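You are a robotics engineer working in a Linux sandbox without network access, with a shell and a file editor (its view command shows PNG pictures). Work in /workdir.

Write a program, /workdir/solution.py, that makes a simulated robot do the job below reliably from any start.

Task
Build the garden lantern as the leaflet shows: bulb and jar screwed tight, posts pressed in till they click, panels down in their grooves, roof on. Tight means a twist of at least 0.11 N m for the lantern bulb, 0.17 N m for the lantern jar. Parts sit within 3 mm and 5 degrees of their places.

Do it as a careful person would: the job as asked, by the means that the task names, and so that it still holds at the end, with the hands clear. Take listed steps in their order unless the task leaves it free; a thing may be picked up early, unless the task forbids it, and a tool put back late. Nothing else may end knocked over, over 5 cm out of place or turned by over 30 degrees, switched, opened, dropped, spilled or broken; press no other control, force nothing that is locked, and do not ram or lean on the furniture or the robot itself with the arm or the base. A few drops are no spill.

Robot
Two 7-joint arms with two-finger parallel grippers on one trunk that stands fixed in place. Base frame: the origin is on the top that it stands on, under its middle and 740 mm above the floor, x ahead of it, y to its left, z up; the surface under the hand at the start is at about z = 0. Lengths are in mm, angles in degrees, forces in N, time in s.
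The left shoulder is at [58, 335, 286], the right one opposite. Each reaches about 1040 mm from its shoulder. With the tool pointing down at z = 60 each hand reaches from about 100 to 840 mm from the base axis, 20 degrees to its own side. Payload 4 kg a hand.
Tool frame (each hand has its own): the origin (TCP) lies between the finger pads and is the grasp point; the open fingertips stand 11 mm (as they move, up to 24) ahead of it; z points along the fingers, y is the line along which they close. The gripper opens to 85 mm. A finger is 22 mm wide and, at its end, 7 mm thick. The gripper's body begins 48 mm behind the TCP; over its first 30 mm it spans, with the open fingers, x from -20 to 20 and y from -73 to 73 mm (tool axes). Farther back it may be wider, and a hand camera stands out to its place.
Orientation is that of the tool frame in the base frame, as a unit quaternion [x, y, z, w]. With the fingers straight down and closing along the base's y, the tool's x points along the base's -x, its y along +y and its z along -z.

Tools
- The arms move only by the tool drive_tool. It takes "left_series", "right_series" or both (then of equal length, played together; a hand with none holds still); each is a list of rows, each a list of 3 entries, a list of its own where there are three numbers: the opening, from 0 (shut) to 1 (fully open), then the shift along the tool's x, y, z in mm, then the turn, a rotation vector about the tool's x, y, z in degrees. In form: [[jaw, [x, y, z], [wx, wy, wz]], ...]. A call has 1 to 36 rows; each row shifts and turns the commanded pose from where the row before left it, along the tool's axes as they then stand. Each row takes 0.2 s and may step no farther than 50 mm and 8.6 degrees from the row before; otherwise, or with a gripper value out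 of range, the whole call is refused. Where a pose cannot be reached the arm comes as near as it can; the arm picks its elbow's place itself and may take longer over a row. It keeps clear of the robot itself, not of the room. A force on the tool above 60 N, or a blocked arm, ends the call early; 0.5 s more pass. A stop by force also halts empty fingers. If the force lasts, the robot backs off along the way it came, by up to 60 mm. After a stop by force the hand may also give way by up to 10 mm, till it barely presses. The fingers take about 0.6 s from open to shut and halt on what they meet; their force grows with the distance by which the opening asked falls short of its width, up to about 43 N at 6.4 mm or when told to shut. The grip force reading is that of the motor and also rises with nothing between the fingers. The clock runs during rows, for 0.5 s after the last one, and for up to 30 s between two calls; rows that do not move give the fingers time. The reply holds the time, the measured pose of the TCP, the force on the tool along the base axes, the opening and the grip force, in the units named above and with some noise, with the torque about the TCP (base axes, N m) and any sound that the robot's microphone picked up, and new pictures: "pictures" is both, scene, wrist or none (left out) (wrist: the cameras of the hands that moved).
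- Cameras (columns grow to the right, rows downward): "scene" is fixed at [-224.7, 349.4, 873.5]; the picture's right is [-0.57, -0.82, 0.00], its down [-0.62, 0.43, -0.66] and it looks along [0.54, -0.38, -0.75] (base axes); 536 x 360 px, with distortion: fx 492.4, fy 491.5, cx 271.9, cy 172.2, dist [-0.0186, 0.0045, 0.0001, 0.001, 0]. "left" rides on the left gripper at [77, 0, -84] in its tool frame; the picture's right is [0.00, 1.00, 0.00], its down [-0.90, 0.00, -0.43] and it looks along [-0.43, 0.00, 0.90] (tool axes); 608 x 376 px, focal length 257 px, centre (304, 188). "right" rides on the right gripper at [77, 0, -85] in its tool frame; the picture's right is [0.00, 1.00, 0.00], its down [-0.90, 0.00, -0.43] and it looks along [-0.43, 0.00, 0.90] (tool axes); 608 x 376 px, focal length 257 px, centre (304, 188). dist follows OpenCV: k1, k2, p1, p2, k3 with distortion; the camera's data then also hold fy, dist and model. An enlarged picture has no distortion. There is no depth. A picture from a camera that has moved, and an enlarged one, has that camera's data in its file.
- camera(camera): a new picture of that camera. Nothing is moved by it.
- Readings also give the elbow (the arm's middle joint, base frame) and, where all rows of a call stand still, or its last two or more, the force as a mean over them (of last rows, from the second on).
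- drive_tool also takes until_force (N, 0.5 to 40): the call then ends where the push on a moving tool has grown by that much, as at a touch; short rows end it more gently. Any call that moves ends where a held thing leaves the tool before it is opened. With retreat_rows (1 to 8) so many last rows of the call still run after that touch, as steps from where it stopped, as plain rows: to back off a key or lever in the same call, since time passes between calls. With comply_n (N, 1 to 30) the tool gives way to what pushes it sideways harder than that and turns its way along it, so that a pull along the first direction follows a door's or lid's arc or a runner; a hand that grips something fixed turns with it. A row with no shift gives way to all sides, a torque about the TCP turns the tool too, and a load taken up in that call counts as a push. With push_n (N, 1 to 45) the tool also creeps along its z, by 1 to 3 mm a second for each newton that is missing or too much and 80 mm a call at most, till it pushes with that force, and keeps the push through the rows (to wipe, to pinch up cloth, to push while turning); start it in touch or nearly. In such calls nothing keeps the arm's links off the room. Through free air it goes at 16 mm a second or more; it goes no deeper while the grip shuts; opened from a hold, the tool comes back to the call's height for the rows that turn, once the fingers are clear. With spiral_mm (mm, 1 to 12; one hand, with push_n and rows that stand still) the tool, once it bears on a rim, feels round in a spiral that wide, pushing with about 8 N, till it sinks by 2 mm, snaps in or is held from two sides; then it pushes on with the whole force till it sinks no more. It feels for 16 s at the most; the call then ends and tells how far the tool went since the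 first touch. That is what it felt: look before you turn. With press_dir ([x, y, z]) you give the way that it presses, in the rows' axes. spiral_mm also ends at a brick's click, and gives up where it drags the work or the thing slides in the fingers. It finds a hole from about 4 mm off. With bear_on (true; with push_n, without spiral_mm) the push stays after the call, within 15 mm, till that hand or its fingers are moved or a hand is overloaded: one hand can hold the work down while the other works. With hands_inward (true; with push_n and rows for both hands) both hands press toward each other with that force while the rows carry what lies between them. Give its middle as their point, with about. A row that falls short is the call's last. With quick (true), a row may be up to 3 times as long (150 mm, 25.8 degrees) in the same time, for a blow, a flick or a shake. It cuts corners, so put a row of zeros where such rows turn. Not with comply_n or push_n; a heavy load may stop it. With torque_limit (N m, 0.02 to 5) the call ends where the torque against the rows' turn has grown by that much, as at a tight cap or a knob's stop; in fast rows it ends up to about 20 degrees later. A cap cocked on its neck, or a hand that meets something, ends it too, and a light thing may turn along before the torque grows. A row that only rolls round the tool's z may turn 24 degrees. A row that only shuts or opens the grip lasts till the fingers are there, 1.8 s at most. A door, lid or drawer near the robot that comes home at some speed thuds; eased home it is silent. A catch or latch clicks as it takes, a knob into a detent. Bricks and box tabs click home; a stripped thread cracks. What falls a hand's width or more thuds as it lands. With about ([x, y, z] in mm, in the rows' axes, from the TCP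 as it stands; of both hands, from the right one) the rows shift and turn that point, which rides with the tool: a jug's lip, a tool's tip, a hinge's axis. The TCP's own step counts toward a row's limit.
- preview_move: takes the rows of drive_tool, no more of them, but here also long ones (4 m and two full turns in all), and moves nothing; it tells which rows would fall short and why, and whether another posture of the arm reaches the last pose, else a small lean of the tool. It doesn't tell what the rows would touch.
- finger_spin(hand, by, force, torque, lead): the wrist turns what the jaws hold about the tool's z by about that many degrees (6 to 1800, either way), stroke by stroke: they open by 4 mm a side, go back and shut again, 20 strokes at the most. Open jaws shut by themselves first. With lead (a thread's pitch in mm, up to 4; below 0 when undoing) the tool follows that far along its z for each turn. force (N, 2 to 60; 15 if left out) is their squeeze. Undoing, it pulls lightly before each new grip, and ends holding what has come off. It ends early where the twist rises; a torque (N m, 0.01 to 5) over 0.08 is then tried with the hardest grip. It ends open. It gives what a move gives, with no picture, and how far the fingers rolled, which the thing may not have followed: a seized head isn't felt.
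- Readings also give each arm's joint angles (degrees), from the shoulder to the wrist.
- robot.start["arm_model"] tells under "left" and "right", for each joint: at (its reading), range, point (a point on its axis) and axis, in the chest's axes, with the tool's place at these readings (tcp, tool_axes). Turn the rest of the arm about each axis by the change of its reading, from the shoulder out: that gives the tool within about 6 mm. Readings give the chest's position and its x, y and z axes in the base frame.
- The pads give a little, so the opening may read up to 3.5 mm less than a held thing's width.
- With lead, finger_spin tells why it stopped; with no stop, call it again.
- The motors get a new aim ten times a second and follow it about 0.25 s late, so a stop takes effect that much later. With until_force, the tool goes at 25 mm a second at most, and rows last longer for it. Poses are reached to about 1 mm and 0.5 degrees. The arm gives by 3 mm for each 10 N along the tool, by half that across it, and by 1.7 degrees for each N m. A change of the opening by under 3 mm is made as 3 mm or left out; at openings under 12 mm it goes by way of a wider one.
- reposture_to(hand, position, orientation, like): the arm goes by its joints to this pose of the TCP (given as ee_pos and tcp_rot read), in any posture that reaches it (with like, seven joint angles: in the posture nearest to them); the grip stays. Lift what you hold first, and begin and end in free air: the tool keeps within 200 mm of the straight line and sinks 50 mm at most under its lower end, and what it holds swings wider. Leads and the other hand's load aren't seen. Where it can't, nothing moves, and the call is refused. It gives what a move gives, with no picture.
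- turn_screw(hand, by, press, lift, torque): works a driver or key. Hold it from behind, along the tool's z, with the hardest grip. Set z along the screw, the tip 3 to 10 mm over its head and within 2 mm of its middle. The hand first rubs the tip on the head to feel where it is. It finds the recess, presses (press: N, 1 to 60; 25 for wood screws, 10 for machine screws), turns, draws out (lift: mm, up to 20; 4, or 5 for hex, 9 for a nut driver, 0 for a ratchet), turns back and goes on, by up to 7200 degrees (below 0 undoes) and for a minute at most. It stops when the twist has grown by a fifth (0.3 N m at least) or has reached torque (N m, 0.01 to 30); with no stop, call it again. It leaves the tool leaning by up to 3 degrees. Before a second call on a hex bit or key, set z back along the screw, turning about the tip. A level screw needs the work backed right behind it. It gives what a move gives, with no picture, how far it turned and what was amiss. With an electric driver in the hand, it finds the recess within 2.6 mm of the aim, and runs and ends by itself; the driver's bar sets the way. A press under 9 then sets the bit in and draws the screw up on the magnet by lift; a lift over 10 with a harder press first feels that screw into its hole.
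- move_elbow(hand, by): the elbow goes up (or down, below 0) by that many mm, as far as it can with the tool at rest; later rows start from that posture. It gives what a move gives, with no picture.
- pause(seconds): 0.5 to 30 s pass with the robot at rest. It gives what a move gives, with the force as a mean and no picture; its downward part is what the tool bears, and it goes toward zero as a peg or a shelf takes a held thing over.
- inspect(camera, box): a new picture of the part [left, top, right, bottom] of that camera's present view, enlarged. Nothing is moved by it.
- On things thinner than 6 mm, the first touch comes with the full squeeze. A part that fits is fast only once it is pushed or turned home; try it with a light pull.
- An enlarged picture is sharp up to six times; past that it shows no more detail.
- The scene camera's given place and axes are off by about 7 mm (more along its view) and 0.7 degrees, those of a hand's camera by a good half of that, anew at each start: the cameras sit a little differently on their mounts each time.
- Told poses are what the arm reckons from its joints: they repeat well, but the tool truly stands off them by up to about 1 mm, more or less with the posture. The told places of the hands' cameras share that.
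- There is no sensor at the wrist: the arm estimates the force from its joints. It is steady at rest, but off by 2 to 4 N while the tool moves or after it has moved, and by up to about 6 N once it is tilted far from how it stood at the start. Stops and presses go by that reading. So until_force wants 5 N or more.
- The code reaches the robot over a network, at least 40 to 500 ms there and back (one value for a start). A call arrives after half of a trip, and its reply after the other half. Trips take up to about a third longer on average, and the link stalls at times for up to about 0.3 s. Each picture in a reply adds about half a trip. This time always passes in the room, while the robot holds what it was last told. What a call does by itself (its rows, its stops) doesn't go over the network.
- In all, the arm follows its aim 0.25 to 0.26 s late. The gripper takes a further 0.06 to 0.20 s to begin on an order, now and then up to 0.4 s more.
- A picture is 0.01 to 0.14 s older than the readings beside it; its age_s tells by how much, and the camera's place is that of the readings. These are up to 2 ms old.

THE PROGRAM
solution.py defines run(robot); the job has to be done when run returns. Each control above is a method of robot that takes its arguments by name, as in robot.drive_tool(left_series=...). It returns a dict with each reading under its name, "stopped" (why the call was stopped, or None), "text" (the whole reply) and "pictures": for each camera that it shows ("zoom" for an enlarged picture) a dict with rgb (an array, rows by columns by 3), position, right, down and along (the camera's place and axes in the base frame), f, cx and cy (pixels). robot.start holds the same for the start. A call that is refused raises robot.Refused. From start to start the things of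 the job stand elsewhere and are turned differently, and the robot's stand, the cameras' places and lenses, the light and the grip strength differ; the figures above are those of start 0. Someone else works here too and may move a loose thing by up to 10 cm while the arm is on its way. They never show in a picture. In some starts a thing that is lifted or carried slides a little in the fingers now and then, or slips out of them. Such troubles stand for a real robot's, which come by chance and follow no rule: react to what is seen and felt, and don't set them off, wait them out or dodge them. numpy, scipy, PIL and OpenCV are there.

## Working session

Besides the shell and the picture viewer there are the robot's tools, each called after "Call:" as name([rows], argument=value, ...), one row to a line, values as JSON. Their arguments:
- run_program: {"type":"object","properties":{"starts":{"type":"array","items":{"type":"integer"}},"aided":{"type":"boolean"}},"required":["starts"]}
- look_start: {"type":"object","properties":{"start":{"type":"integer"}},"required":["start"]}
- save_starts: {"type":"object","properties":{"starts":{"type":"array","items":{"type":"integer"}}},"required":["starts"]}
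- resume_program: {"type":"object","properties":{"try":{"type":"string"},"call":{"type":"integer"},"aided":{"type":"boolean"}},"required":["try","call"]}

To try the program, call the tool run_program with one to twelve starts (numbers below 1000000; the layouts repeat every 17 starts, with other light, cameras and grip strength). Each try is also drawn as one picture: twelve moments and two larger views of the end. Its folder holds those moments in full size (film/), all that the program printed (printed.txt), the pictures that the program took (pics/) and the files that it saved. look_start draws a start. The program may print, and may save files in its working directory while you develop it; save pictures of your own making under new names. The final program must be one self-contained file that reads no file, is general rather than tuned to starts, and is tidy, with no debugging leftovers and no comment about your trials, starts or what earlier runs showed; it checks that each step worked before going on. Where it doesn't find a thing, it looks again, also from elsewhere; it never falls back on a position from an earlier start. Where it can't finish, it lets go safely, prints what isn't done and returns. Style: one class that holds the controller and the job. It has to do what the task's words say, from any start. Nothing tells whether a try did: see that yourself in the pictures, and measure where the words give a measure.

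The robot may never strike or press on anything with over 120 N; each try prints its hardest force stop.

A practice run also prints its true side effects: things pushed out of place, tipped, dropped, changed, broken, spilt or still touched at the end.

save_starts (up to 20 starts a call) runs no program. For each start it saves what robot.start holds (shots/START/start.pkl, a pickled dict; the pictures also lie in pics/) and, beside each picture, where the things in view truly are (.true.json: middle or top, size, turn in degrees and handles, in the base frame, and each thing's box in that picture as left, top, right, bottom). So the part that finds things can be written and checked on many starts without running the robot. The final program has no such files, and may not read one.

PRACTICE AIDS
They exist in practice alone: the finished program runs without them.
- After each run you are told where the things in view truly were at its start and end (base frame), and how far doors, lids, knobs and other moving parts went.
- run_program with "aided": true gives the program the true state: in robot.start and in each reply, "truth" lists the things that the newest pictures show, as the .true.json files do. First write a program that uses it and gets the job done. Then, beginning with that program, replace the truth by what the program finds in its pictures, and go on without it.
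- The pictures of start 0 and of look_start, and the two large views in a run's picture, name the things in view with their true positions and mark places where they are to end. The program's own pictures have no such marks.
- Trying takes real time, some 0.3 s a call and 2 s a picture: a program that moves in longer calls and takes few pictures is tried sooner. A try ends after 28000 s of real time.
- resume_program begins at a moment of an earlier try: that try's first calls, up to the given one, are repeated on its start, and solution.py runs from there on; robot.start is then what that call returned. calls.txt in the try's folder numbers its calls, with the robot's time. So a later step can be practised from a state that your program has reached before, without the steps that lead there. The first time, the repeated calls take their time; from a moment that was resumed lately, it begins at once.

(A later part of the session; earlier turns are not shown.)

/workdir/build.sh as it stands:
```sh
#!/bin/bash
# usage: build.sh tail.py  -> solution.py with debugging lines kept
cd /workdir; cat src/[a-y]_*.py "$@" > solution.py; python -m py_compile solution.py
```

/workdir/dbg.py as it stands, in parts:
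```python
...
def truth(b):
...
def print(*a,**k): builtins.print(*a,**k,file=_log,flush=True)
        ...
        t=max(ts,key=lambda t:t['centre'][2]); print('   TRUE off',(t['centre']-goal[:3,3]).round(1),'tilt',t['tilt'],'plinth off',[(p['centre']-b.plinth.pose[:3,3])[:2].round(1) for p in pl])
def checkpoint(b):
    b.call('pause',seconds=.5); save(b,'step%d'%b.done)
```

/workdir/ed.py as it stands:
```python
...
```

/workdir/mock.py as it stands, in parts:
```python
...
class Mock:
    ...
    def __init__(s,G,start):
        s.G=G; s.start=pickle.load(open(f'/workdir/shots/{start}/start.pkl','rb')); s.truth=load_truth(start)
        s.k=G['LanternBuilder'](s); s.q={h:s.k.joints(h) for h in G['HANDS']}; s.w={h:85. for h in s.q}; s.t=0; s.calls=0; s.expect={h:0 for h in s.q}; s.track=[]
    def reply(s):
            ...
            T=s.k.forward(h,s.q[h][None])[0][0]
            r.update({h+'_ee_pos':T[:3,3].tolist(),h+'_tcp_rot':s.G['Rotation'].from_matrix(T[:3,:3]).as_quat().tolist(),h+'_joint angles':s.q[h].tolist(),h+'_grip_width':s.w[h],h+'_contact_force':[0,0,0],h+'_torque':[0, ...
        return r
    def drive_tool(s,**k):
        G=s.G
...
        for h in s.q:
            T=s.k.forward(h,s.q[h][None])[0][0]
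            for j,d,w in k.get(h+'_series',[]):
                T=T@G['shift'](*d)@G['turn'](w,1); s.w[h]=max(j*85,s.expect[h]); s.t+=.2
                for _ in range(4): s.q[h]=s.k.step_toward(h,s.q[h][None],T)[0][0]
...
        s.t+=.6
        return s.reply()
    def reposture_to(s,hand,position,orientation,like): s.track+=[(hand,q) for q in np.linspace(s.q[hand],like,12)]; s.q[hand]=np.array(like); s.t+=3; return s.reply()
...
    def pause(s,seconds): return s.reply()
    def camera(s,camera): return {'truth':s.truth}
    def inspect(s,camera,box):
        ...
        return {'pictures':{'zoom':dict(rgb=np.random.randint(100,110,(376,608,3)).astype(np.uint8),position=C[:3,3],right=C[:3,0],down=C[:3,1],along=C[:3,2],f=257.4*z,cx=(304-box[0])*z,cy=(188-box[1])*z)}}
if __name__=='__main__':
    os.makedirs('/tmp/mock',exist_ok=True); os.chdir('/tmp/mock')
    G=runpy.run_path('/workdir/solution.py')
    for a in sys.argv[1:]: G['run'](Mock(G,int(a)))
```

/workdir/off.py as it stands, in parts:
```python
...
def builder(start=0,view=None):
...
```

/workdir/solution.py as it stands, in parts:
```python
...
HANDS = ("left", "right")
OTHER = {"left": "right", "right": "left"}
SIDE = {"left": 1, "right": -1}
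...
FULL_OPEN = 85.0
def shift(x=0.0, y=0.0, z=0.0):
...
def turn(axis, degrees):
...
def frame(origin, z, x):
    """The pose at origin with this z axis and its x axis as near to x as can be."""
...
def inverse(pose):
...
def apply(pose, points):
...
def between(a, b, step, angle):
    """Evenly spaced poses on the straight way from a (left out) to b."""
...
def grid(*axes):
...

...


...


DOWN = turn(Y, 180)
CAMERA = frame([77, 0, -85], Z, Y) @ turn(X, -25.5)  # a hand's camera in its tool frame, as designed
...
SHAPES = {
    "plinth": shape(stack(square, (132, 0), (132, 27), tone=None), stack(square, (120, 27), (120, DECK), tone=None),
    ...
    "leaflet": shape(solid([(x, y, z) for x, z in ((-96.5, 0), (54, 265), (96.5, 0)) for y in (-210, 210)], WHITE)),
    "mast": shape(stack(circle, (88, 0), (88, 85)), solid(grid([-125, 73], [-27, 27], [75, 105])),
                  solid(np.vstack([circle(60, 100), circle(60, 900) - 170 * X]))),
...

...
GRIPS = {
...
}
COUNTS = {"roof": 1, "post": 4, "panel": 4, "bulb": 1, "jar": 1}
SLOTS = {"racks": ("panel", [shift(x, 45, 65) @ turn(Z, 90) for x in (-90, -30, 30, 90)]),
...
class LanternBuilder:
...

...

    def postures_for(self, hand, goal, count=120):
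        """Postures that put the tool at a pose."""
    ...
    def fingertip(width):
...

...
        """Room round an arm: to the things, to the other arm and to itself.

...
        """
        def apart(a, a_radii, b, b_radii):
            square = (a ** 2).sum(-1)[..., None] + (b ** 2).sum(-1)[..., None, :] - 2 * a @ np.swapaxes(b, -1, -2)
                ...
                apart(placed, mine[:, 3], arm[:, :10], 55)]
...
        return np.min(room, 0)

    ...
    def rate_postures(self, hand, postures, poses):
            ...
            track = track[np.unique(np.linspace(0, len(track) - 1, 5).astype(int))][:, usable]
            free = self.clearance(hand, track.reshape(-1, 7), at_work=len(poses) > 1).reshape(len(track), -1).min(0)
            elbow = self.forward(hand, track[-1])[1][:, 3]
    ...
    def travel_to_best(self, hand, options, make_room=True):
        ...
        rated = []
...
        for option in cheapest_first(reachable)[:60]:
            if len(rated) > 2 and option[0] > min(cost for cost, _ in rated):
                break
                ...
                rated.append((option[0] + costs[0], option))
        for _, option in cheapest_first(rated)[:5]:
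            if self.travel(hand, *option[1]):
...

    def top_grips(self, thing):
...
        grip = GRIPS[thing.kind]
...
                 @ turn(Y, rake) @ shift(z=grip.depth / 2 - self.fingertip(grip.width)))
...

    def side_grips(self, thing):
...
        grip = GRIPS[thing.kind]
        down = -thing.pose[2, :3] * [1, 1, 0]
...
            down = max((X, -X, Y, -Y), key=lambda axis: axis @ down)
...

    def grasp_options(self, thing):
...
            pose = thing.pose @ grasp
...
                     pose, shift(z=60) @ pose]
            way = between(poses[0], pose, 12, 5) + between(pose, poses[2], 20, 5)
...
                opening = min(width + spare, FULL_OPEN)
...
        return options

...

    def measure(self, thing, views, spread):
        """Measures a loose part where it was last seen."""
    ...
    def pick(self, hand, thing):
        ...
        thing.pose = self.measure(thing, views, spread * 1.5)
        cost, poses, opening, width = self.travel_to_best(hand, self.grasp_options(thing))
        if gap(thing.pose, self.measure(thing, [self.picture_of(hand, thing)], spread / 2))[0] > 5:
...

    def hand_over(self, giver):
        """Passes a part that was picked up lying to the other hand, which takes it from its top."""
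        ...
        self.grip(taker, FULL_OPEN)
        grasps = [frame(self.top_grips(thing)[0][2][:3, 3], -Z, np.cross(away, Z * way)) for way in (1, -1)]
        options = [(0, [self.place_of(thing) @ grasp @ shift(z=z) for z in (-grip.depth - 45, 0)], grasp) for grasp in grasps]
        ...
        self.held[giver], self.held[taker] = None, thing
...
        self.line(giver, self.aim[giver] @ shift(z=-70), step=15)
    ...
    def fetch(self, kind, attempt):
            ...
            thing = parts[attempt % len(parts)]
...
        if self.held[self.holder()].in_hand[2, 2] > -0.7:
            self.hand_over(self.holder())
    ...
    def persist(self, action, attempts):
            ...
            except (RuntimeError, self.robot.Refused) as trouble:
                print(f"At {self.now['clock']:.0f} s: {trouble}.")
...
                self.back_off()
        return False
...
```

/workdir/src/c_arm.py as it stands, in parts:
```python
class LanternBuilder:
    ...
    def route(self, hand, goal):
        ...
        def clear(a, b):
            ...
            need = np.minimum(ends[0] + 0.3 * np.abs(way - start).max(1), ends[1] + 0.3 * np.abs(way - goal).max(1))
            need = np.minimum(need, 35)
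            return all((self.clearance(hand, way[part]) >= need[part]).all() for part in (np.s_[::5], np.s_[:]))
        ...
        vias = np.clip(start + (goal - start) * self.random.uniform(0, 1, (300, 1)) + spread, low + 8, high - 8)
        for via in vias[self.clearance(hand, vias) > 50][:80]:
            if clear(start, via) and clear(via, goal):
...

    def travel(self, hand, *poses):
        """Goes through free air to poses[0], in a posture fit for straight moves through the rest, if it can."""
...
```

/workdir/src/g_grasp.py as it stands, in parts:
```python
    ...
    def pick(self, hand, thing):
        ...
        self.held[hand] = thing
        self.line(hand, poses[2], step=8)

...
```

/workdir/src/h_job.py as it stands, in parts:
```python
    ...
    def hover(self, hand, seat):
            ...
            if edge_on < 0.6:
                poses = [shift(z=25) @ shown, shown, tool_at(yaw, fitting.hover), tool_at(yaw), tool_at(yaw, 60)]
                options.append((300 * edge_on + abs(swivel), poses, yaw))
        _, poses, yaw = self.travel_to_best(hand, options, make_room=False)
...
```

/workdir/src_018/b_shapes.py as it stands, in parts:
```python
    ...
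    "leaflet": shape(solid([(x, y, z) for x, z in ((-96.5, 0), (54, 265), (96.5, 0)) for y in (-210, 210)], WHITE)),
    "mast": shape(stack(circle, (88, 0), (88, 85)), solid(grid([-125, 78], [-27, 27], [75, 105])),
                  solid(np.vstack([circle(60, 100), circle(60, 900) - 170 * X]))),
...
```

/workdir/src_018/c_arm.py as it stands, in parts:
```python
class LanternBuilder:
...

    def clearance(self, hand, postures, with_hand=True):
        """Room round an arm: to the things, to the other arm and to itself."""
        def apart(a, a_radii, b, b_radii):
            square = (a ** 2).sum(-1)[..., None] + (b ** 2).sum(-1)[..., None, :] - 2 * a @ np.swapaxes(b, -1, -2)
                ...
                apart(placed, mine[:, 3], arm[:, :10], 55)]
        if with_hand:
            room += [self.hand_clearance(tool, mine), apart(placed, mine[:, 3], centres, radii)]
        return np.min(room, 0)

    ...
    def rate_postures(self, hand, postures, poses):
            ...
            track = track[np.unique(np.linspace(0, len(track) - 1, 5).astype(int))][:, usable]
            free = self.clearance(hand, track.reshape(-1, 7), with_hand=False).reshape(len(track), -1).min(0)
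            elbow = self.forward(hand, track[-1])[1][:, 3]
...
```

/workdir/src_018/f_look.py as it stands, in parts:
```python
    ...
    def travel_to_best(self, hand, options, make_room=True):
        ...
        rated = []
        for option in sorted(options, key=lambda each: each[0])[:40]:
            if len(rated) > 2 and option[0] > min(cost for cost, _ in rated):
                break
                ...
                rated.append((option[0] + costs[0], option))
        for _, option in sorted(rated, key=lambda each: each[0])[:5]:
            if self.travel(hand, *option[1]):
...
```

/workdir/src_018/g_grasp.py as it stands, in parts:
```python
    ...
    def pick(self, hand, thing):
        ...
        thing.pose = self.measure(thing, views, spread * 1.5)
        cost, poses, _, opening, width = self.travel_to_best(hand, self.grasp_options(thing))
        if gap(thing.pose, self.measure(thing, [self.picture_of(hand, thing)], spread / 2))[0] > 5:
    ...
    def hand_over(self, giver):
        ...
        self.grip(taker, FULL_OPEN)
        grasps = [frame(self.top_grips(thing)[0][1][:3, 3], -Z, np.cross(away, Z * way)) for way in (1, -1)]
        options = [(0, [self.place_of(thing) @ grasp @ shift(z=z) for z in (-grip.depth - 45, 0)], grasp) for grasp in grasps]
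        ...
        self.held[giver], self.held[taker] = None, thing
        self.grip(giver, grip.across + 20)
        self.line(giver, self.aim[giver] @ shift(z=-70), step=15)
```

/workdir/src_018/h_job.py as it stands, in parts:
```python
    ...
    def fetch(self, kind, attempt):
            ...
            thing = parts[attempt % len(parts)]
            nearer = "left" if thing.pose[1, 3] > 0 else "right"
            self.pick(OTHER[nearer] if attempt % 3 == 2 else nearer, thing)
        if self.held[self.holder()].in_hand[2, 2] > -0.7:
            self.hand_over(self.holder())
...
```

```bash
cd /workdir && cp -r src src_018 && python - <<'E'
import re
def sub(f,a,b):
    s=open(f).read(); assert s.count(a)==1,(f,a,s.count(a)); open(f,'w').write(s.replace(a,b))
open('ed.py','w').write('''def sub(f,a,b):
    f='/workdir/src/'+f+'.py'; s=open(f).read(); assert s.count(a)==1,(f,a,s.count(a)); open(f,'w').write(s.replace(a,b))
def cut(f,a,z,b):
    """replace from a up to (not including) z"""
    f='/workdir/src/'+f+'.py'; s=open(f).read(); assert s.count(a)==1,(f,a,s.count(a)); i=s.index(a); j=s.index(z,i) if z else len(s); open(f,'w').write(s[:i]+b+s[j:])
''')
from ed import *
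# clearance
sub('c_arm','''    def clearance(self, hand, postures, with_hand=True):
        """Room round an arm: to the things, to the other arm and to itself."""
''','''    def clearance(self, hand, postures, at_work=False):
        """Room round an arm: to the things, to the other arm and to itself.

        At work, its hand may come close to the things and to a hand that holds one.
        """
''')
sub('c_arm','''        if with_hand:
            room += [self.hand_clearance(tool, mine), apart(placed, mine[:, 3], centres, radii)]
''','''        if not at_work:
            room.append(self.hand_clearance(tool, mine))
        if not (at_work and self.held[other]):
            room.append(apart(placed, mine[:, 3], centres, radii))
''')
sub('c_arm','track.reshape(-1, 7), with_hand=False)','track.reshape(-1, 7), at_work=len(poses) > 1)')
sub('c_arm','''    def postures_for(self''','''    def within_reach(self, hand, poses):
        """Whether these tool poses keep the wrist neither too near to the shoulder nor too far from it."""
        tool, points, _ = self.forward(hand, self.joints(hand)[None])
        wrist = apply(inverse(tool[0]), points[0, 5])
        return all(275 < np.linalg.norm(apply(pose, wrist) - points[0, 1]) < 725 for pose in poses)

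    def postures_for(self''')
sub('f_look','''        for option in sorted(options, key=lambda each: each[0])[:40]:
''','''        reachable = [option for option in options if self.within_reach(hand, option[1])]
        for option in sorted(reachable, key=lambda each: each[0])[:60]:
''')
cut('b_shapes','# How a part is held.','COUNTS =','''# How a part is held. From its top: its width there, how far the fingertips reach down it, the step between rolls, and
# how far the hand may rake in the pads' plane. Lying: the places along it, each with its width there and how far the
# fingertips pass its middle, and how far the hand may lean either way.
GRIPS = {
    "bulb": Record(width=31.2, depth=32, roll=30, rake=0, lean=36, sides=((8, 31.2, 11), (6, 31.2, 7), (-25, 12.8, 8))),
    "jar": Record(width=51.6, depth=28, roll=30, rake=0, lean=24, sides=((0, 51.6, 17), (-12, 51.6, 14), (6, 51.6, 13))),
    "post": Record(width=16, depth=30, roll=90, rake=24, lean=0, sides=((0, 16, 5.5), (-20, 16, 5.5), (15, 16, 5.5))),
    "panel": Record(width=3, depth=20, roll=180, rake=24, lean=0, sides=((0, 81.2, 1), (-20, 81.2, 1))),
    "roof": Record(width=27.5, depth=19, roll=30, rake=12, lean=0, sides=()),
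}
''')
sub('b_shapes','[-125, 78], [-27, 27]','[-125, 73], [-27, 27]')
cut('g_grasp','    def top_grips','    def measure(','''    def top_grips(self, thing):
        """Costs, widths and tool poses, in the part's frame, that hold it from its top."""
        grip = GRIPS[thing.kind]
        return [(8 * abs(rake), grip.width, shift(z=SHAPES[thing.kind].high[2] - grip.depth / 2) @ turn(Z, roll) @ DOWN
                 @ turn(Y, rake) @ shift(z=grip.depth / 2 - self.fingertip(grip.width)))
                for rake in either_way(grip.rake) for roll in range(0, 360, grip.roll)]

    def side_grips(self, thing):
        """Costs, widths and tool poses, in the part's frame, that take it as it lies."""
        grip = GRIPS[thing.kind]
        down = -thing.pose[2, :3] * [1, 1, 0]
        if not grip.lean:
            down = max((X, -X, Y, -Y), key=lambda axis: axis @ down)
        return [(2 * abs(lean) + 1.5 * abs(rake) + 25 * number, width, turn(Z, lean) @ frame(Z * along, down, Z * way)
                 @ turn(Y, rake) @ shift(z=past - self.fingertip(width)))
                for number, (along, width, past) in enumerate(grip.sides)
                for lean, rake, way in grid(either_way(grip.lean), either_way(grip.lean), (1, -1))]

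    def grasp_options(self, thing):
        """Ways to take a part: (cost, [pose before it, grasp, lifted], opening, width)."""
        options, upright = [], self.is_upright(thing)
        for cost, width, grasp in self.top_grips(thing) if upright else self.side_grips(thing):
            pose = thing.pose @ grasp
            poses = [pose @ shift(z=-22 - (GRIPS[thing.kind].depth if upright else 15 + min(width / 2, 26))),
                     pose, shift(z=60) @ pose]
            way = between(poses[0], pose, 12, 5) + between(pose, poses[2], 20, 5)
            shut, found = self.hand_clearance([pose], self.hand_balls(width), [thing])[0], []
            for spare in (16, 7) if shut > -1.5 else ():
                opening = min(width + spare, FULL_OPEN)
                room = min(shut, *self.hand_clearance(way, self.hand_balls(opening), [thing]))
                if room > -1.5:
                    found.append((cost + 25 * max(0, 3 - room) + 2 * (16 - spare), poses, opening, width))
            options += cheapest_first(found)[:1]
        return options

    def hands_for(self, thing):
        """Both hands, first the one that takes a part more easily."""
        options = self.grasp_options(thing)
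        return sorted(HANDS, key=lambda hand: min((cost - SIDE[hand] * thing.pose[1, 3] / 2 for cost, poses, *_ in options
                                                   if self.within_reach(hand, poses)), default=np.inf))

''')
sub('g_grasp','cost, poses, _, opening, width = self','cost, poses, opening, width = self')
sub('g_grasp','self.top_grips(thing)[0][1][:3, 3]','self.top_grips(thing)[0][2][:3, 3]')
sub('g_grasp','self.grip(giver, grip.across + 20)','self.grip(giver, self.width(giver) + 24)')
sub('a_head','''DOWN = turn''','''def either_way(limit):
    """Angles up to a limit, the smallest first."""
    return sorted(range(-limit, limit + 1, 12), key=abs)


def cheapest_first(options):
    return sorted(options, key=lambda option: option[0])


DOWN = turn''')
sub('f_look','sorted(reachable, key=lambda each: each[0])','cheapest_first(reachable)')
sub('f_look','sorted(rated, key=lambda each: each[0])','cheapest_first(rated)')
sub('h_job','''            nearer = "left" if thing.pose[1, 3] > 0 else "right"
            self.pick(OTHER[nearer] if attempt % 3 == 2 else nearer, thing)
''','''            self.pick(self.hands_for(thing)[attempt % 3 == 2], thing)
''')
E
cat > mockjob.py <<'E'
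"""Runs solution.py's planning on the mock robot with perception replaced by the truth."""
import sys,os,time,traceback,numpy as np,mock
os.makedirs('/tmp/mock',exist_ok=True); os.chdir('/tmp/mock')
G={};exec(compile(open('/workdir/solution.py').read(),'/workdir/solution.py','exec'),G);globals().update({k:v for k,v in G.items() if not k.startswith('__')})
def true_pose(t):
    k=t['name'].split()[-1];c=t['centre'];y=t['yaw']
    if k in('plinth',):return shift(*c[:2])@turn(Z,y+90*np.random.randint(4))
    if k in('board','leaflet'):return shift(*c[:2])@turn(Z,y+90)
    if t['tilt']>45:return shift(*c)@turn(Z,y+90)@turn(Y,t['tilt'])
    return shift(*c)@turn(Z,y)
def find(self,kind,views,count=1):
    out=[Record(kind=kind,pose=true_pose(t),belief=1,dbg='') for t in self.robot.truth if t['name'].endswith(kind)][:count];self.things+=out;return out
def fit(self,thing,guess,views,spread,pivot=None):
    s=.9
    if thing.kind in SLOTS: s=.9 if guess[0,0]>0 and (guess[1,3]>0)==(thing.kind=='racks') else .1
    if thing.kind in('post','panel'): s+=np.random.rand()*.01
    return Record(pose=guess,score=s,seen=[])
L=LanternBuilder;L.find=find;L.fit=fit;L.calibrate=lambda self,h,f:f[0].pose
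L.picture=lambda self,h,box:Record(n=0)
_grip,_press,_call=L.grip,L.press,L.call
def grip(self,hand,opening):
    f=sys._getframe(1);n=f.f_code.co_name
    self.robot.expect[hand]=0 if opening or n=='press' else f.f_locals['width'] if n=='pick' else f.f_locals['grip'].width
    return _grip(self,hand,opening)
def press(self,*a,**k): _press(self,*a,**k);self.clicks+=1;return 0
def call(self,control,**a):
    self.robot.track=[];r=_call(self,control,**a)
    for h in HANDS:
        q=[p for hh,p in self.robot.track if hh==h]
        if q:
            q=np.array(q);names=[f.name for f in traceback.extract_stack()][-6:-1];lo,hi=self.limits(h)
            c=self.clearance(h,q,at_work=True).min();th,self.things=self.things,[];c2=self.clearance(h,q).min() if 'hand_over' not in names else 99;self.things=th
            j=np.minimum(q-lo,hi-q).min()
            if min(c,c2)<8 or j<1: print('CLOSE',h,round(c),round(c2),'joint room',round(j),names)
    return r
L.grip,L.press,L.call=grip,press,call
G['checkpoint']=G['tru']=lambda *a:None
if __name__=='__main__':
  for a in sys.argv[1:]:
    G['_log']=open(f'/tmp/mock/log{a}.txt','w');np.random.seed(int(a))
    m=mock.Mock(G,int(a)%17);t=time.time();b=L(m);b.random=np.random.default_rng(int(a))
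    try:b.build();r='ok'
    except Exception as e:r=repr(e)+' '+' < '.join(f'{f.name}:{f.lineno}' for f in traceback.extract_tb(e.__traceback__)[:0:-1])
    T=open(f'/tmp/mock/log{a}.txt').read().split('\n')
    sys.stdout.write(f'{a} {r} clock {m.t:.0f} calls {m.calls} cpu {time.time()-t:.0f} {T[-2][:30]} picks '+' '.join(l[5]+l.split()[3] for l in T if l.startswith('pick'))+'\n'+''.join('    '+l[:150]+'\n' for l in [l for l in T if l.startswith(('At ','CLOSE'))][:6]));sys.stdout.flush()
E
python - <<'E'
s=open('/workdir/mock.py').read()
s=s.replace("s.t=0; s.calls=0","s.t=0; s.calls=0; s.expect={h:0 for h in s.q}; s.track=[]")
s=s.replace("h+'_contact_force':[0,0,0]","h+'_contact_force':[0,0,0],h+'_torque':[0,0,0]")
s=s.replace("        G=s.G\n","        G=s.G\n        if k.get('push_n')==20 and 'torque_limit' in k: return dict(s.reply(),stopped='torque, as was asked')\n")
s=s.replace("s.w[h]=j*85;","s.w[h]=max(j*85,s.expect[h]);")
s=s.replace("s.q[h][None],T)[0][0]\n","s.q[h][None],T)[0][0]\n                s.track.append((h,s.q[h]))\n")
s=s.replace("like): s.q[hand]=np.array(like);","like): s.track+=[(hand,q) for q in np.linspace(s.q[hand],like,12)]; s.q[hand]=np.array(like);")
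s=s.replace("    def pause(","    def finger_spin(s,**k): return s.reply()\n    def pause(")
open('/workdir/mock.py','w').write(s)
from ed import *
sub('h_job','''                print(f"At {self.now['clock']:.0f} s: {trouble}.")
''','''                print(f"At {self.now['clock']:.0f} s: {trouble}.")
                print('At ', [f.name for f in __import__('traceback').extract_tb(trouble.__traceback__)][1:])  #DBG
''')
E
./build.sh dbg.py src/z_run.py; export OMP_NUM_THREADS=1 OPENBLAS_NUM_THREADS=1; (timeout 560 python mockjob.py 2 4 6 0 1 3 5 7 8 > /tmp/m1.txt 2>&1 &  timeout 560 python mockjob.py 9 12 14 15 10 11 13 16 > /tmp/m2.txt 2>&1; wait); cat /tmp/m1.txt /tmp/m2.txt
```

```text
2 ok clock 901 calls 397 cpu 51 The lantern is built. picks l74 l0 r192 r192 r192 r96 r96 l192 l0 l0 r0
    CLOSE right 115 60 joint room -26 ['build', 'persist', 'add_part', 'insert', 'line']
    CLOSE right 115 90 joint room -26 ['insert', 'let_go', 'grip', 'grip', 'line']
    CLOSE right 115 99 joint room -26 ['add_part', 'insert', 'let_go', 'rise', 'line']
    CLOSE right 109 109 joint room -23 ['reach_down', 'travel_to_best', 'travel', '<genexpr>', 'swing']
    CLOSE right 156 39 joint room -7 ['build', 'persist', 'add_part', 'insert', 'line']
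    CLOSE right 156 115 joint room -7 ['insert', 'let_go', 'grip', 'grip', 'line']
4 ok clock 853 calls 384 cpu 49 The lantern is built. picks l50 l0 r96 r96 r0 r0 r96 l0 l0 l0 r0
    CLOSE left 120 7 joint room 34 ['persist', 'add_part', 'fetch', 'pick', 'line']
    CLOSE left 120 6 joint room 34 ['fetch', 'pick', 'grip', 'grip', 'line']
    CLOSE left 124 6 joint room 34 ['persist', 'add_part', 'fetch', 'pick', 'line']
6 ok clock 855 calls 375 cpu 50 The lantern is built. picks l162 l0 r96 r96 r0 r0 l192 l0 l0 l0 r0
0 ok clock 813 calls 361 cpu 46 The lantern is built. picks l18 l18 r96 r96 r96 r96 l96 l0 l0 l0 r0
1 ok clock 611 calls 243 cpu 33 Not done: bulb, jar, post, pos picks 
    At 86 s: the left hand finds no way to where it should go.
    At  ['add_part', 'fetch', 'pick', 'travel_to_best']
    At 168 s: the left hand finds no way to where it should go.
    At  ['add_part', 'fetch', 'pick', 'travel_to_best']
    At 258 s: the right hand finds no way to where it should go.
    At  ['add_part', 'fetch', 'pick', 'travel_to_best']
3 ok clock 840 calls 371 cpu 58 The lantern is built. picks l27 l0 r96 r192 r96 r96 l192 l0 l0 l0 r0
5 ok clock 816 calls 368 cpu 53 The lantern is built. picks l0 l18 r192 r192 r192 r96 r0 l0 l0 l0 r0
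7 ok clock 885 calls 391 cpu 89 The lantern is built. picks l43 l85 r96 r96 r96 r96 l96 l0 l0 l0 r0
    CLOSE left 97 6 joint room 26 ['persist', 'add_part', 'fetch', 'pick', 'line']
    CLOSE left 97 5 joint room 26 ['fetch', 'pick', 'grip', 'grip', 'line']
    CLOSE left 155 6 joint room 26 ['persist', 'add_part', 'fetch', 'pick', 'line']
    At 418 s: the right hand finds no way to where it should go.
    At  ['add_part', 'insert', 'hover', 'travel_to_best']
    At 421 s: the right hand finds no way to where it should go.
8 ok clock 890 calls 399 cpu 87 The lantern is built. picks l50 l0 r192 r96 r192 r96 l192 l0 l0 l0 r0
    CLOSE left 121 7 joint room 44 ['persist', 'add_part', 'fetch', 'pick', 'line']
    CLOSE left 121 6 joint room 44 ['fetch', 'pick', 'grip', 'grip', 'line']
    CLOSE left 125 6 joint room 45 ['persist', 'add_part', 'fetch', 'pick', 'line']
    At 391 s: the right hand finds no way to where it should go.
    At  ['add_part', 'insert', 'hover', 'travel_to_best']
    At 394 s: the right hand finds no way to where it should go.
9 ok clock 832 calls 368 cpu 45 The lantern is built. picks l162 l36 r192 r192 r96 r0 r96 l192 l0 l0 r0
    CLOSE left 98 6 joint room 21 ['fetch', 'pick', 'grip', 'grip', 'line']
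    CLOSE left 152 4 joint room 21 ['persist', 'add_part', 'fetch', 'pick', 'line']
12 ok clock 835 calls 370 cpu 45 The lantern is built. picks l142 l0 r192 r192 r96 r0 l192 l0 l0 l0 r0
    CLOSE left 98 1 joint room 36 ['persist', 'add_part', 'fetch', 'pick', 'line']
    CLOSE left 98 1 joint room 36 ['fetch', 'pick', 'grip', 'grip', 'line']
    CLOSE left 102 7 joint room 37 ['persist', 'add_part', 'fetch', 'pick', 'line']
14 ok clock 849 calls 374 cpu 48 The lantern is built. picks l0 l48 r192 r192 r192 r192 l96 l96 l0 l0 r0
    CLOSE left 93 7 joint room 35 ['persist', 'add_part', 'fetch', 'pick', 'line']
    CLOSE left 93 6 joint room 35 ['fetch', 'pick', 'grip', 'grip', 'line']
15 ok clock 861 calls 379 cpu 49 The lantern is built. picks l27 l50 r192 r192 r96 r0 r0 l192 l0 l0 r0
    CLOSE left 76 5 joint room 8 ['persist', 'add_part', 'fetch', 'pick', 'line']
    CLOSE left 76 3 joint room 8 ['fetch', 'pick', 'grip', 'grip', 'line']
    CLOSE left 78 8 joint room 9 ['persist', 'add_part', 'fetch', 'pick', 'line']
    CLOSE left 198 4 joint room 16 ['persist', 'add_part', 'fetch', 'pick', 'line']
10 ok clock 811 calls 365 cpu 50 The lantern is built. picks l75 l36 r96 r96 r96 r96 l192 l0 l0 l0 r0
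    CLOSE left 59 6 joint room 64 ['fetch', 'pick', 'grip', 'grip', 'line']
    CLOSE left 59 4 joint room 61 ['persist', 'add_part', 'fetch', 'pick', 'line']
11 ok clock 826 calls 362 cpu 48 The lantern is built. picks l42 l0 r192 r192 r192 r96 l192 l0 l0 l0 r0
    CLOSE left 177 7 joint room 23 ['persist', 'add_part', 'fetch', 'pick', 'line']
    CLOSE left 178 7 joint room 23 ['fetch', 'pick', 'grip', 'grip', 'line']
    CLOSE left 146 8 joint room 45 ['fetch', 'pick', 'grip', 'grip', 'line']
    CLOSE left 150 4 joint room 45 ['persist', 'add_part', 'fetch', 'pick', 'line']
13 ok clock 820 calls 366 cpu 47 The lantern is built. picks l36 l43 r192 r192 r192 r96 l96 l0 l0 l0 r0
16 ok clock 800 calls 360 cpu 49 The lantern is built. picks l0 l0 r96 r96 r96 r96 l0 l0 l0 l0 r0
    CLOSE left 130 6 joint room 50 ['persist', 'add_part', 'fetch', 'pick', 'line']
    CLOSE left 130 4 joint room 50 ['fetch', 'pick', 'grip', 'grip', 'line']
    CLOSE left 130 7 joint room 51 ['persist', 'add_part', 'fetch', 'pick', 'line']
```

```bash
cd /workdir && grep -h '^pick' runs/018_start2[45]/log.txt | cut -c1-110 | head -14; cat > t5.py <<'E'
from off import *
b=builder(0)
print(b.limits('left'))
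for j4 in (130,135,138,141,145):
    q=b.joints('left');q[3]=j4;t,p,_=b.forward('left',q[None]);print(j4,np.linalg.norm(p[0,5]-p[0,1]).round(),apply(inverse(t[0]),p[0,5]),p[0,1])
E
python t5.py
cat > t6.py <<'E'
import mockjob as M,sys,numpy as np,mock
L=M.L;_h=L.hover;_r=L.route;_c=L.choose_postures;log=[]
def route(s,h,g):
    r=_r(s,h,g);log.append(('route',r is not None,s.clearance(h,np.array([s.joints(h),g])).round(),s.joints(h).round(),g.round()));return r
def cp(s,h,p):
    r=_c(s,h,p);log.append(('cp',len(r[0]),r[1][:1].round()));return r
def hover(s,*a):
    log.clear()
    try:return _h(s,*a)
    except RuntimeError:
        print([l[1] for l in log if l[0]=='cp'])
        for l in [l for l in log if l[0]=='route'][:8]:print(*l)
        sys.exit()
L.hover,L.route,L.choose_postures=hover,route,cp
a=int(sys.argv[1]);M.G['_log']=open('/dev/null','w');np.random.seed(a);b=L(mock.Mock(M.G,a%17));b.random=np.random.default_rng(a);b.build()
E
export OMP_NUM_THREADS=1 OPENBLAS_NUM_THREADS=1; python t6.py 7 & python t6.py 8; wait
```

```text
pick left cost 7 short 0.6 width 30.5 [ -41.2   44.1  -44.1  131.2 -139.2  -36.6  118.8] 165.1
pick left cost 58 short 0.5 width 50.4 [ 24.2  59.9 -66.  123.4  59.   69.5 -39.7] 378.6
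pick right cost 0 short 0.4 width 16.1 [-88.2  28.  -89.  141.6  41.   45.7  71.2] 541.0
pick right cost 112 short 0.6 width 16.1 [-15.6  11.3 -17.2 135.9   7.5  47.    7. ] 607.0
pick right cost 112 short 0.6 width 16.1 [-24.8  14.5 -44.  136.6  11.6  47.  -15.4] 670.7
pick right cost 112 short 0.2 width 16.1 [ -7.6  14.6 -38.6 135.2   6.3  47.1 -23.1] 736.1
pick left cost 112 short 0.5 width 2.9 [ -89.6  -22.2 -112.8  137.1  -11.4   40.    77.4] 800.0
pick left cost 0 short 0.3 width 2.9 [ -5.1  13.4 -28.4 134.6  11.5  34.   60. ] 873.6
pick left cost 0 short 0.8 width 2.9 [ -3.3  19.4 -23.7 125.1  12.3  37.8  63.6] 943.8
pick left cost 0 short 0.5 width 2.9 [ -2.4  24.8 -21.3 115.5  13.1  41.6  65.3] 1016.1
pick right cost 0 short 1.1 width 27.6 [-19.3  23.8 -13.4 129.3  12.1  28.2 -58.2] 1095.3
pick left cost 0 short 0.7 width 29.9 [ 21.2  44.5  -7.6  99.5   7.5  37.1 -71. ] 118.0
pick left cost 0 short 1.5 width 51.6 [ 37.7  34.   13.7 123.9 -16.4  24.   97.6] 295.8
pick right cost 112 short 0.6 width 15.9 [ 19.3   9.   15.2 138.2  -4.5  47.4  -0.5] 456.5
[[-175. -126. -175.    2. -175. -117. -175.]
 [ 175.  126.  175.  145.  175.  117.  175.]]
130 322.0 [  -0.12    0.1  -309.5 ] [ 58.4 335.1 285.8]
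135 294.0 [  -0.12    0.1  -309.5 ] [ 58.4 335.1 285.8]
138 278.0 [  -0.12    0.1  -309.5 ] [ 58.4 335.1 285.8]
141 261.0 [  -0.12    0.1  -309.5 ] [ 58.4 335.1 285.8]
145 239.0 [  -0.12    0.1  -309.5 ] [ 58.4 335.1 285.8]
[73, 83, 50, 78, 85, 52]
route False [34. 26.] [ 14.   0.  -5. 131.  -4.  60. 164.] [ 29.  30. -48.  92.  14.  76. 129.]
route False [34. 26.] [ 14.   0.  -5. 131.  -4.  60. 164.] [ 26.  32. -54.  92.  17.  77. 126.]
route False [34. 26.] [ 14.   0.  -5. 131.  -4.  60. 164.] [ 29.  30. -47.  92.  13.  76. 130.]
route False [34. 26.] [ 14.   0.  -5. 131.  -4.  60. 164.] [ 29.  30. -47.  92.  13.  76. 130.]
route False [34. 26.] [ 14.   0.  -5. 131.  -4.  60. 164.] [ 25.  33. -56.  92.  18.  77. 125.]
route False [34. 26.] [ 14.   0.  -5. 131.  -4.  60. 164.] [ 24.  34. -57.  92.  19.  77. 124.]
route False [34. 26.] [ 14.   0.  -5. 131.  -4.  60. 164.] [  22.   21.  -65.  110. -146.  -58.  106.]
route False [34. 26.] [ 14.   0.  -5. 131.  -4.  60. 164.] [  22.   20.  -64.  110. -146.  -58.  106.]
[78, 63, 67, 69, 82, 61]
route False [34. 26.] [  8.  -1.  -5. 132.   0.  61.   0.] [ 18.  28. -59. 101.  16.  74. -49.]
route False [34. 26.] [  8.  -1.  -5. 132.   0.  61.   0.] [ 17.  28. -61. 101.  17.  74. -50.]
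route False [34. 26.] [  8.  -1.  -5. 132.   0.  61.   0.] [ 22.  25. -52. 101.  12.  73. -45.]
route False [34. 26.] [  8.  -1.  -5. 132.   0.  61.   0.] [ 22.  25. -51. 101.  12.  73. -45.]
route False [34. 26.] [  8.  -1.  -5. 132.   0.  61.   0.] [ 16.  29. -62. 101.  18.  75. -52.]
route False [34. 26.] [  8.  -1.  -5. 132.   0.  61.   0.] [ 24.  24. -49. 101.  11.  73. -43.]
route False [34. 26.] [  8.  -1.  -5. 132.   0.  61.   0.] [  3.  27. -92. 118.  43.  63.  99.]
route False [34. 26.] [  8.  -1.  -5. 132.   0.  61.   0.] [  3.  29. -94. 118.  45.  66.  96.]
```

```bash
cd /workdir && python - <<'E'
from ed import *
cut('c_arm','''        for via in vias[self.clearance''','    def travel(','''        trees = [[start]], [[goal]]
        for via in vias[self.clearance(hand, vias) > 45][:100]:
            links = []
            for tree in trees:
                nearest = sorted(tree, key=lambda way: np.linalg.norm(way[-1] - via) + 30 * len(way))[:3]
                links.append(next((way for way in nearest if clear(way[-1], via)), None))
                tree += [links[-1] + [via]] if links[-1] else []
            if all(links):
                return links[0][1:] + [via] + links[1][::-1]
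        return None

''')
sub('c_arm','need = np.minimum(need, 35)','need = np.minimum(need, 30)')
sub('c_arm','275 <','268 <')
sub('g_grasp','pose, shift(z=60) @ pose]','pose, shift(z=140) @ pose]')
sub('g_grasp','between(pose, poses[2], 20, 5)','between(pose, poses[2], 24, 5)')
sub('g_grasp','self.line(hand, poses[2], step=8)','self.line(hand, poses[2], step=10)')
sub('h_job','''                poses = [shift(z=25) @ shown, shown, tool_at(yaw, fitting.hover), tool_at(yaw), tool_at(yaw, 60)]
''','''                last = yaw - 90 * bool(fitting.twist)
                poses = [shift(z=30) @ shown, shown, tool_at(yaw, fitting.hover), tool_at(yaw), tool_at(last), tool_at(last, 60)]
''')
s=open('mockjob.py').read()
s=s.replace("c2=self.clearance(h,q).min() if","self.distance=lambda p,*a:p[...,2]*0+99;c2=self.clearance(h,q).min() if").replace(";self.things=th",";self.things=th;del self.distance")
s=s.replace("turn(Z,y+90)@turn(Y,t['tilt'])","turn(Z,y+np.random.choice([90,-90]))@turn(Y,t['tilt'])")
open('mockjob.py','w').write(s)
E
./build.sh dbg.py src/z_run.py; export OMP_NUM_THREADS=1 OPENBLAS_NUM_THREADS=1; (nohup python mockjob.py $(seq 17 33) > /tmp/m1.txt 2>&1 &) ; for r in 19 21; do grep -B9 'does not go in' runs/018_start$r/log.txt | grep -v '^locate\|^measure' | sed 's/ T \[.*|//' | cut -c1-250; done; grep -h -B2 'TRUE' runs/018_start2[459]/log.txt runs/018_start1[89]/log.txt | grep -A2 'held panel' | grep -v '^locate\|--' | paste - - | cut -c1-200
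```

```text
pick right cost 112 short 0.2 width 2.8 [ 56.   46.6 -38.3  83.5  35.5  48.  -15.5] 1900.6
held panel change [0.4 0.2 0.3] [-0.1  0.8 -0.1] [0.9, 0.9] v 218
   TRUE off [  0.1   0.5 119. ] tilt 1 plinth off [array([1. , 0.3])]
lowered [  0.1   0.8 113.2] 1944.1
lowered [ -0.3  -1.9 112.5] 1962.8
At 1965 s: the panel does not go in.
held panel change [-0.2  0.2  0.4] [-0.1 -0.1 -0.2] [0.89, 0.89] v 223
   TRUE off [  1.2  -0.3 118. ] tilt 0 plinth off [array([1.1, 0.5])]
lowered [  0.9   0.2 112.6] 1986.1
lowered [  0.3   1.7 112.4] 2004.9
At 2007 s: the panel does not go in.
pick left cost 0 short 0.9 width 2.8 [ -64.3   41.2  -79.   127.5 -129.2  -56.6   36.6] 980.3
held panel change [ 0.6 -0.1 -2.5] [ 0.1 -0.1  0.1] [0.92, 0.92] v 130
   TRUE off [ -1.4  -0.1 121. ] tilt 0 plinth off [array([-0.5,  0.6])]
lowered [ -0.9  -0.5 110.8] 1001.7
lowered [  0.4   2.4 110. ] 1020.3
At 1022 s: the panel does not go in.
--
   panel [228.2 372.   64.6] z[ 0.1  0.2 57.3] x97.7 (1, 0.91)
   stands [ 329.1 -214.3   -0.4] z[-0.1  0.1 57.3] x-3.5 
   panel [228.9 343.6  65.4] z[ 0.6  0.1 57.3] x91.6 (0.74, 0.42)
held panel change [-0.1 -0.1 -3. ] [ 0.   1.3 -0. ] [0.82, 0.81] v 142
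   TRUE off [ -0.1  -1.  115. ] tilt 1 plinth off [array([-0.7,  1.1])]
lowered [  0.5   0.2 119.3] 1081.5
lowered [-0.9  0.1  5. ] 1098.7
At 1103 s: the panel does not go in.
--
pick left cost 0 short 1.0 width 2.8 [ -57.5   44.7  -72.9  118.4 -127.7  -58.7   39.5] 1246.0
held panel change [ 0.  -0.1  2. ] [0.1 0.4 0.1] [0.86, 0.86] v 171
   TRUE off [  0.1   0.  116. ] tilt 0 plinth off [array([-0.5,  1.2])]
lowered [  0.2   0.3 115. ] 1268.5
lowered [ -1.1   0.4 114.3] 1287.0
At 1289 s: the panel does not go in.
held panel change [-0.   0.2  0. ] [ 0.1 -0.   0.6] [0.85, 0.85] v 94	   TRUE off [ -0.1  -0.  118. ] tilt 0 plinth off [array([ 0.3, -0.4])]
held panel change [ 0.1 -0.1 -0.3] [ 0.  -0.2  0.1] [0.82, 0.82] v 105	   TRUE off [ -0.3   0.3 119. ] tilt 0 plinth off [array([ 0. , -0.4])]
held panel change [ 0.2 -0.1 -0.5] [ 0.  -0.3 -0.5] [0.84, 0.83] v 116	   TRUE off [ -0.5   0.1 118. ] tilt 1 plinth off [array([ 0.2, -0.4])]
held panel change [-0.3 -0.1 -0.4] [ 0.  -0.1 -0.1] [0.86, 0.86] v 127	   TRUE off [ -0.5  -0.1 118. ] tilt 0 plinth off [array([ 0.1, -0.4])]
held panel change [-0.1 -0.1 -0.8] [-0.1  0.1 -0.3] [0.94, 0.95] v 94	   TRUE off [  0.1   1.  119. ] tilt 0 plinth off [array([0.4, 0.4])]
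held panel change [-1.1  0.1 -4.5] [0.1 0.4 0.4] [0.91, 0.91] v 105	   TRUE off [  0.7   1.1 120. ] tilt 0 plinth off [array([0.4, 0.4])]
held panel change [-0.  -0.1 -2.9] [-0.   0.4 -0.1] [0.94, 0.94] v 116	   TRUE off [  0.    0.7 119. ] tilt 0 plinth off [array([0.7, 0.3])]
held panel change [-0.2 -0.  -1.1] [-0.1  0.3  0.1] [0.86, 0.86] v 127	   TRUE off [ -0.1   0.3 119. ] tilt 0 plinth off [array([ 0.3, -0.1])]
held panel change [ 2.3  0.1 -0.3] [0.1 0.3 0.4] [0.79, 0.8] v 108	   TRUE off [  1.2   1.7 119. ] tilt 0 plinth off [array([0. , 0.2])]
held panel change [ 2.1  0.  -0.3] [0.  0.4 0.5] [0.83, 0.83] v 119	   TRUE off [  0.8  -0.8 120. ] tilt 1 plinth off [array([0.1, 0.4])]
held panel change [-1.6  0.2 -0.1] [ 0.1 -0.1  0.8] [0.86, 0.86] v 130	   TRUE off [  1.1   0.2 119. ] tilt 0 plinth off [array([-0.2,  0.3])]
held panel change [-2.3  0.2 -0.5] [ 0.1 -0.5  0.7] [0.88, 0.88] v 141	   TRUE off [  0.3  -2.2 119. ] tilt 0 plinth off [array([-0. ,  0.8])]
held panel change [-0.4 -0.1  0.9] [0.1 0.2 0.6] [0.87, 0.89] v 94	   TRUE off [  0.5   0.6 119. ] tilt 0 plinth off [array([-1.1, -0.2])]
held panel change [ 0.4 -0.1 -0.3] [0.1 0.4 0. ] [0.94, 0.94] v 105	   TRUE off [  0.2   0.3 119. ] tilt 0 plinth off [array([-1.1, -0.3])]
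held panel change [-0.1 -0.1  0.3] [0.1 0.2 0.1] [0.88, 0.88] v 116	   TRUE off [ -0.5   0.9 119. ] tilt 0 plinth off [array([-0.9, -0.4])]
held panel change [ 0.3 -0.  -4.4] [ 0.  -0.4  0.6] [0.9, 0.9] v 127	   TRUE off [ -0.4  -0.2 118. ] tilt 0 plinth off [array([-1. , -0.6])]
held panel change [-1.8 -0.1  0.6] [ 0.1 -0.   0. ] [0.88, 0.87] v 133	   TRUE off [ -0.6   1.4 118. ] tilt 0 plinth off [array([-1.4, -0.7])]
held panel change [ 1.3 -0.1  0.7] [-0.  -0.2  0.6] [0.92, 0.92] v 157	   TRUE off [ -0.7  -1.1 118. ] tilt 0 plinth off [array([-0.7, -0.9])]
held panel change [ 2.1 -0.1  0.2] [-0.  -0.1 -0. ] [0.9, 0.9] v 181	   TRUE off [  0.5   1.  119. ] tilt 0 plinth off [array([-1.8,  0.1])]
held panel change [0.4 0.2 0.3] [-0.1  0.8 -0.1] [0.9, 0.9] v 218	   TRUE off [  0.1   0.5 119. ] tilt 1 plinth off [array([1. , 0.3])]
held panel change [-0.2  0.2  0.4] [-0.1 -0.1 -0.2] [0.89, 0.89] v 223	   TRUE off [  1.2  -0.3 118. ] tilt 0 plinth off [array([1.1, 0.5])]
held panel change [ 0.4  0.2 -0.2] [-0.1  0.4 -0.2] [0.86, 0.86] v 235	   TRUE off [  0.7   1.  119. ] tilt 1 plinth off [array([ 0.9, -0.1])]
```

```bash
cd /workdir && grep ' 194[0-9]\.' runs/018_start19/calls.txt; grep ' 100[0-3]\.\| 126[0-9]\.' runs/018_start21/calls.txt; cat > solution.py <<'E'
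import cv2,numpy as np
from scipy.spatial.transform import Rotation as R
def run(robot):
    s=robot.start
    h='left' if s['left_grip_width']<10 else 'right'; o='right' if h=='left' else 'left'
    def say(t,r): print(t,r['clock'],r[h+'_ee_pos'],r[h+'_contact_force'],r.get(h+'_mean force'),r[h+'_torque'],r['stopped'])
    r=robot.pause(seconds=1);say('rest',r)
    ims=[robot.inspect(camera=h,box=[204,130,404,254])['pictures']['zoom']['rgb'],robot.camera(camera=h)['pictures'][h]['rgb'],robot.inspect(camera=o,box=[254,65,354,127])['pictures']['zoom']['rgb'],robot.inspect(camera=h,box=[224,140,384,239])['pictures']['zoom']['rgb']]
    ims=[cv2.resize(i,(608,376)) for i in ims]
    cv2.imwrite('mine.png',np.vstack([np.hstack(ims[:2]),np.hstack(ims[2:])])[...,::-1])
    d=(-R.from_quat(r[h+'_tcp_rot']).as_matrix()[2]).tolist()
    for f in (10,14,18,22,26,30):
        r=robot.drive_tool(**{h+'_series':[[0,[0,0,0],[0,0,0]]]*8},push_n=f,press_dir=d);say(f,r)
E
```

```text
873 1940.0 s drive_tool
874 1941.4 s drive_tool
875 1941.8 s camera
876 1944.1 s drive_tool
503 1001.7 s drive_tool
635 1262.7 s drive_tool
636 1264.3 s drive_tool
637 1265.5 s drive_tool
638 1266.8 s drive_tool
639 1266.9 s camera
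640 1268.5 s drive_tool
```

Call:
resume_program(try="018_start19", call=876, aided=true)

```text
start 19: the program ran to its end; ended at 1952 s after 11 calls; force stops 0; side effects: gl panel0 is still touched; picture: runs/020_start19/film.png
truly, at the start (base frame, mm): lantern plinth middle [233.0, -8.0, 40.0], turned -141.0 degrees; pierced panel middle [182.0, 261.0, 65.0], turned -92.0 degrees; pierced panel middle [242.0, 259.0, 65.0], turned -92.0 degrees; pierced panel middle [302.0, 257.0, 65.0], turned -92.0 degrees; pierced panel middle [362.0, 255.0, 65.0], turned -92.0 degrees; lantern roof middle [325.0, -190.0, 45.0], turned 85.0 degrees; lantern bulb middle [167.0, 147.0, 24.0], turned -25.0 degrees; lantern jar middle [323.0, 127.0, 35.0], turned -64.0 degrees; grooved post middle [195.0, -209.0, 77.0], turned -90.0 degrees; grooved post middle [195.0, -263.0, 77.0], turned -90.0 degrees; grooved post middle [195.0, -317.0, 77.0], turned -90.0 degrees; grooved post middle [195.0, -371.0, 77.0], turned -90.0 degrees; lantern leaflet middle [560.0, -29.0, 133.0], turned -91.0 degrees; panel board middle [270.0, 213.0, 16.0], turned -92.0 degrees; post board middle [290.0, -290.0, 14.0], turned -90.0 degrees
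truly, at the end (base frame, mm): lantern plinth middle [233.0, -8.0, 40.0], turned -141.0 degrees; pierced panel middle [198.0, -35.0, 214.0], turned -51.0 degrees; pierced panel middle [268.0, 21.0, 102.0], turned 129.0 degrees; pierced panel middle [205.0, 27.0, 102.0], turned -141.0 degrees; pierced panel middle [198.0, -35.0, 102.0], turned 129.0 degrees; lantern roof middle [325.0, -190.0, 45.0], turned 85.0 degrees; lantern jar middle [233.0, -8.0, 97.0], turned 11.0 degrees; grooved post middle [226.0, -71.0, 95.0], turned -52.0 degrees; grooved post middle [170.0, -1.0, 95.0], turned -141.0 degrees; grooved post middle [240.0, 55.0, 95.0], turned -141.0 degrees; grooved post middle [296.0, -15.0, 95.0], turned -140.0 degrees; panel board middle [270.0, 213.0, 16.0], turned -92.0 degrees; post board middle [290.0, -290.0, 14.0], turned -90.0 degrees; lantern leaflet middle [560.0, -29.0, 133.0], turned -91.0 degrees
rest 1934.7 [199.0, -37.8, 275.4] [-0.2, -1.7, 0.6] [-0.19, -1.77, 0.64] [0.18, -0.04, 0.08] None
10 1939.2 [199.2, -37.8, 275.1] [0.5, -3.7, 10.2] [0.46, -3.48, 9.18] [0.14, 0.01, 0.11] None
14 1941.6 [199.2, -37.8, 275.1] [0.7, -4.0, 12.5] [0.74, -4.15, 13.24] [0.13, 0.0, 0.12] None
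18 1944.0 [199.4, -37.6, 275.1] [1.0, -5.0, 17.5] [0.97, -4.93, 17.32] [0.08, 0.0, 0.13] None
22 1946.5 [199.4, -37.5, 275.0] [1.3, -5.8, 20.0] [1.1, -5.81, 21.3] [0.23, 0.01, 0.11] None
26 1948.9 [199.7, -37.5, 275.0] [1.3, -6.2, 25.4] [1.56, -7.25, 25.67] [0.1, 0.01, 0.08] None
30 1951.4 [199.8, -37.3, 274.9] [1.9, -7.2, 30.0] [1.95, -7.22, 29.62] [0.01, 0.06, 0.02] None
```

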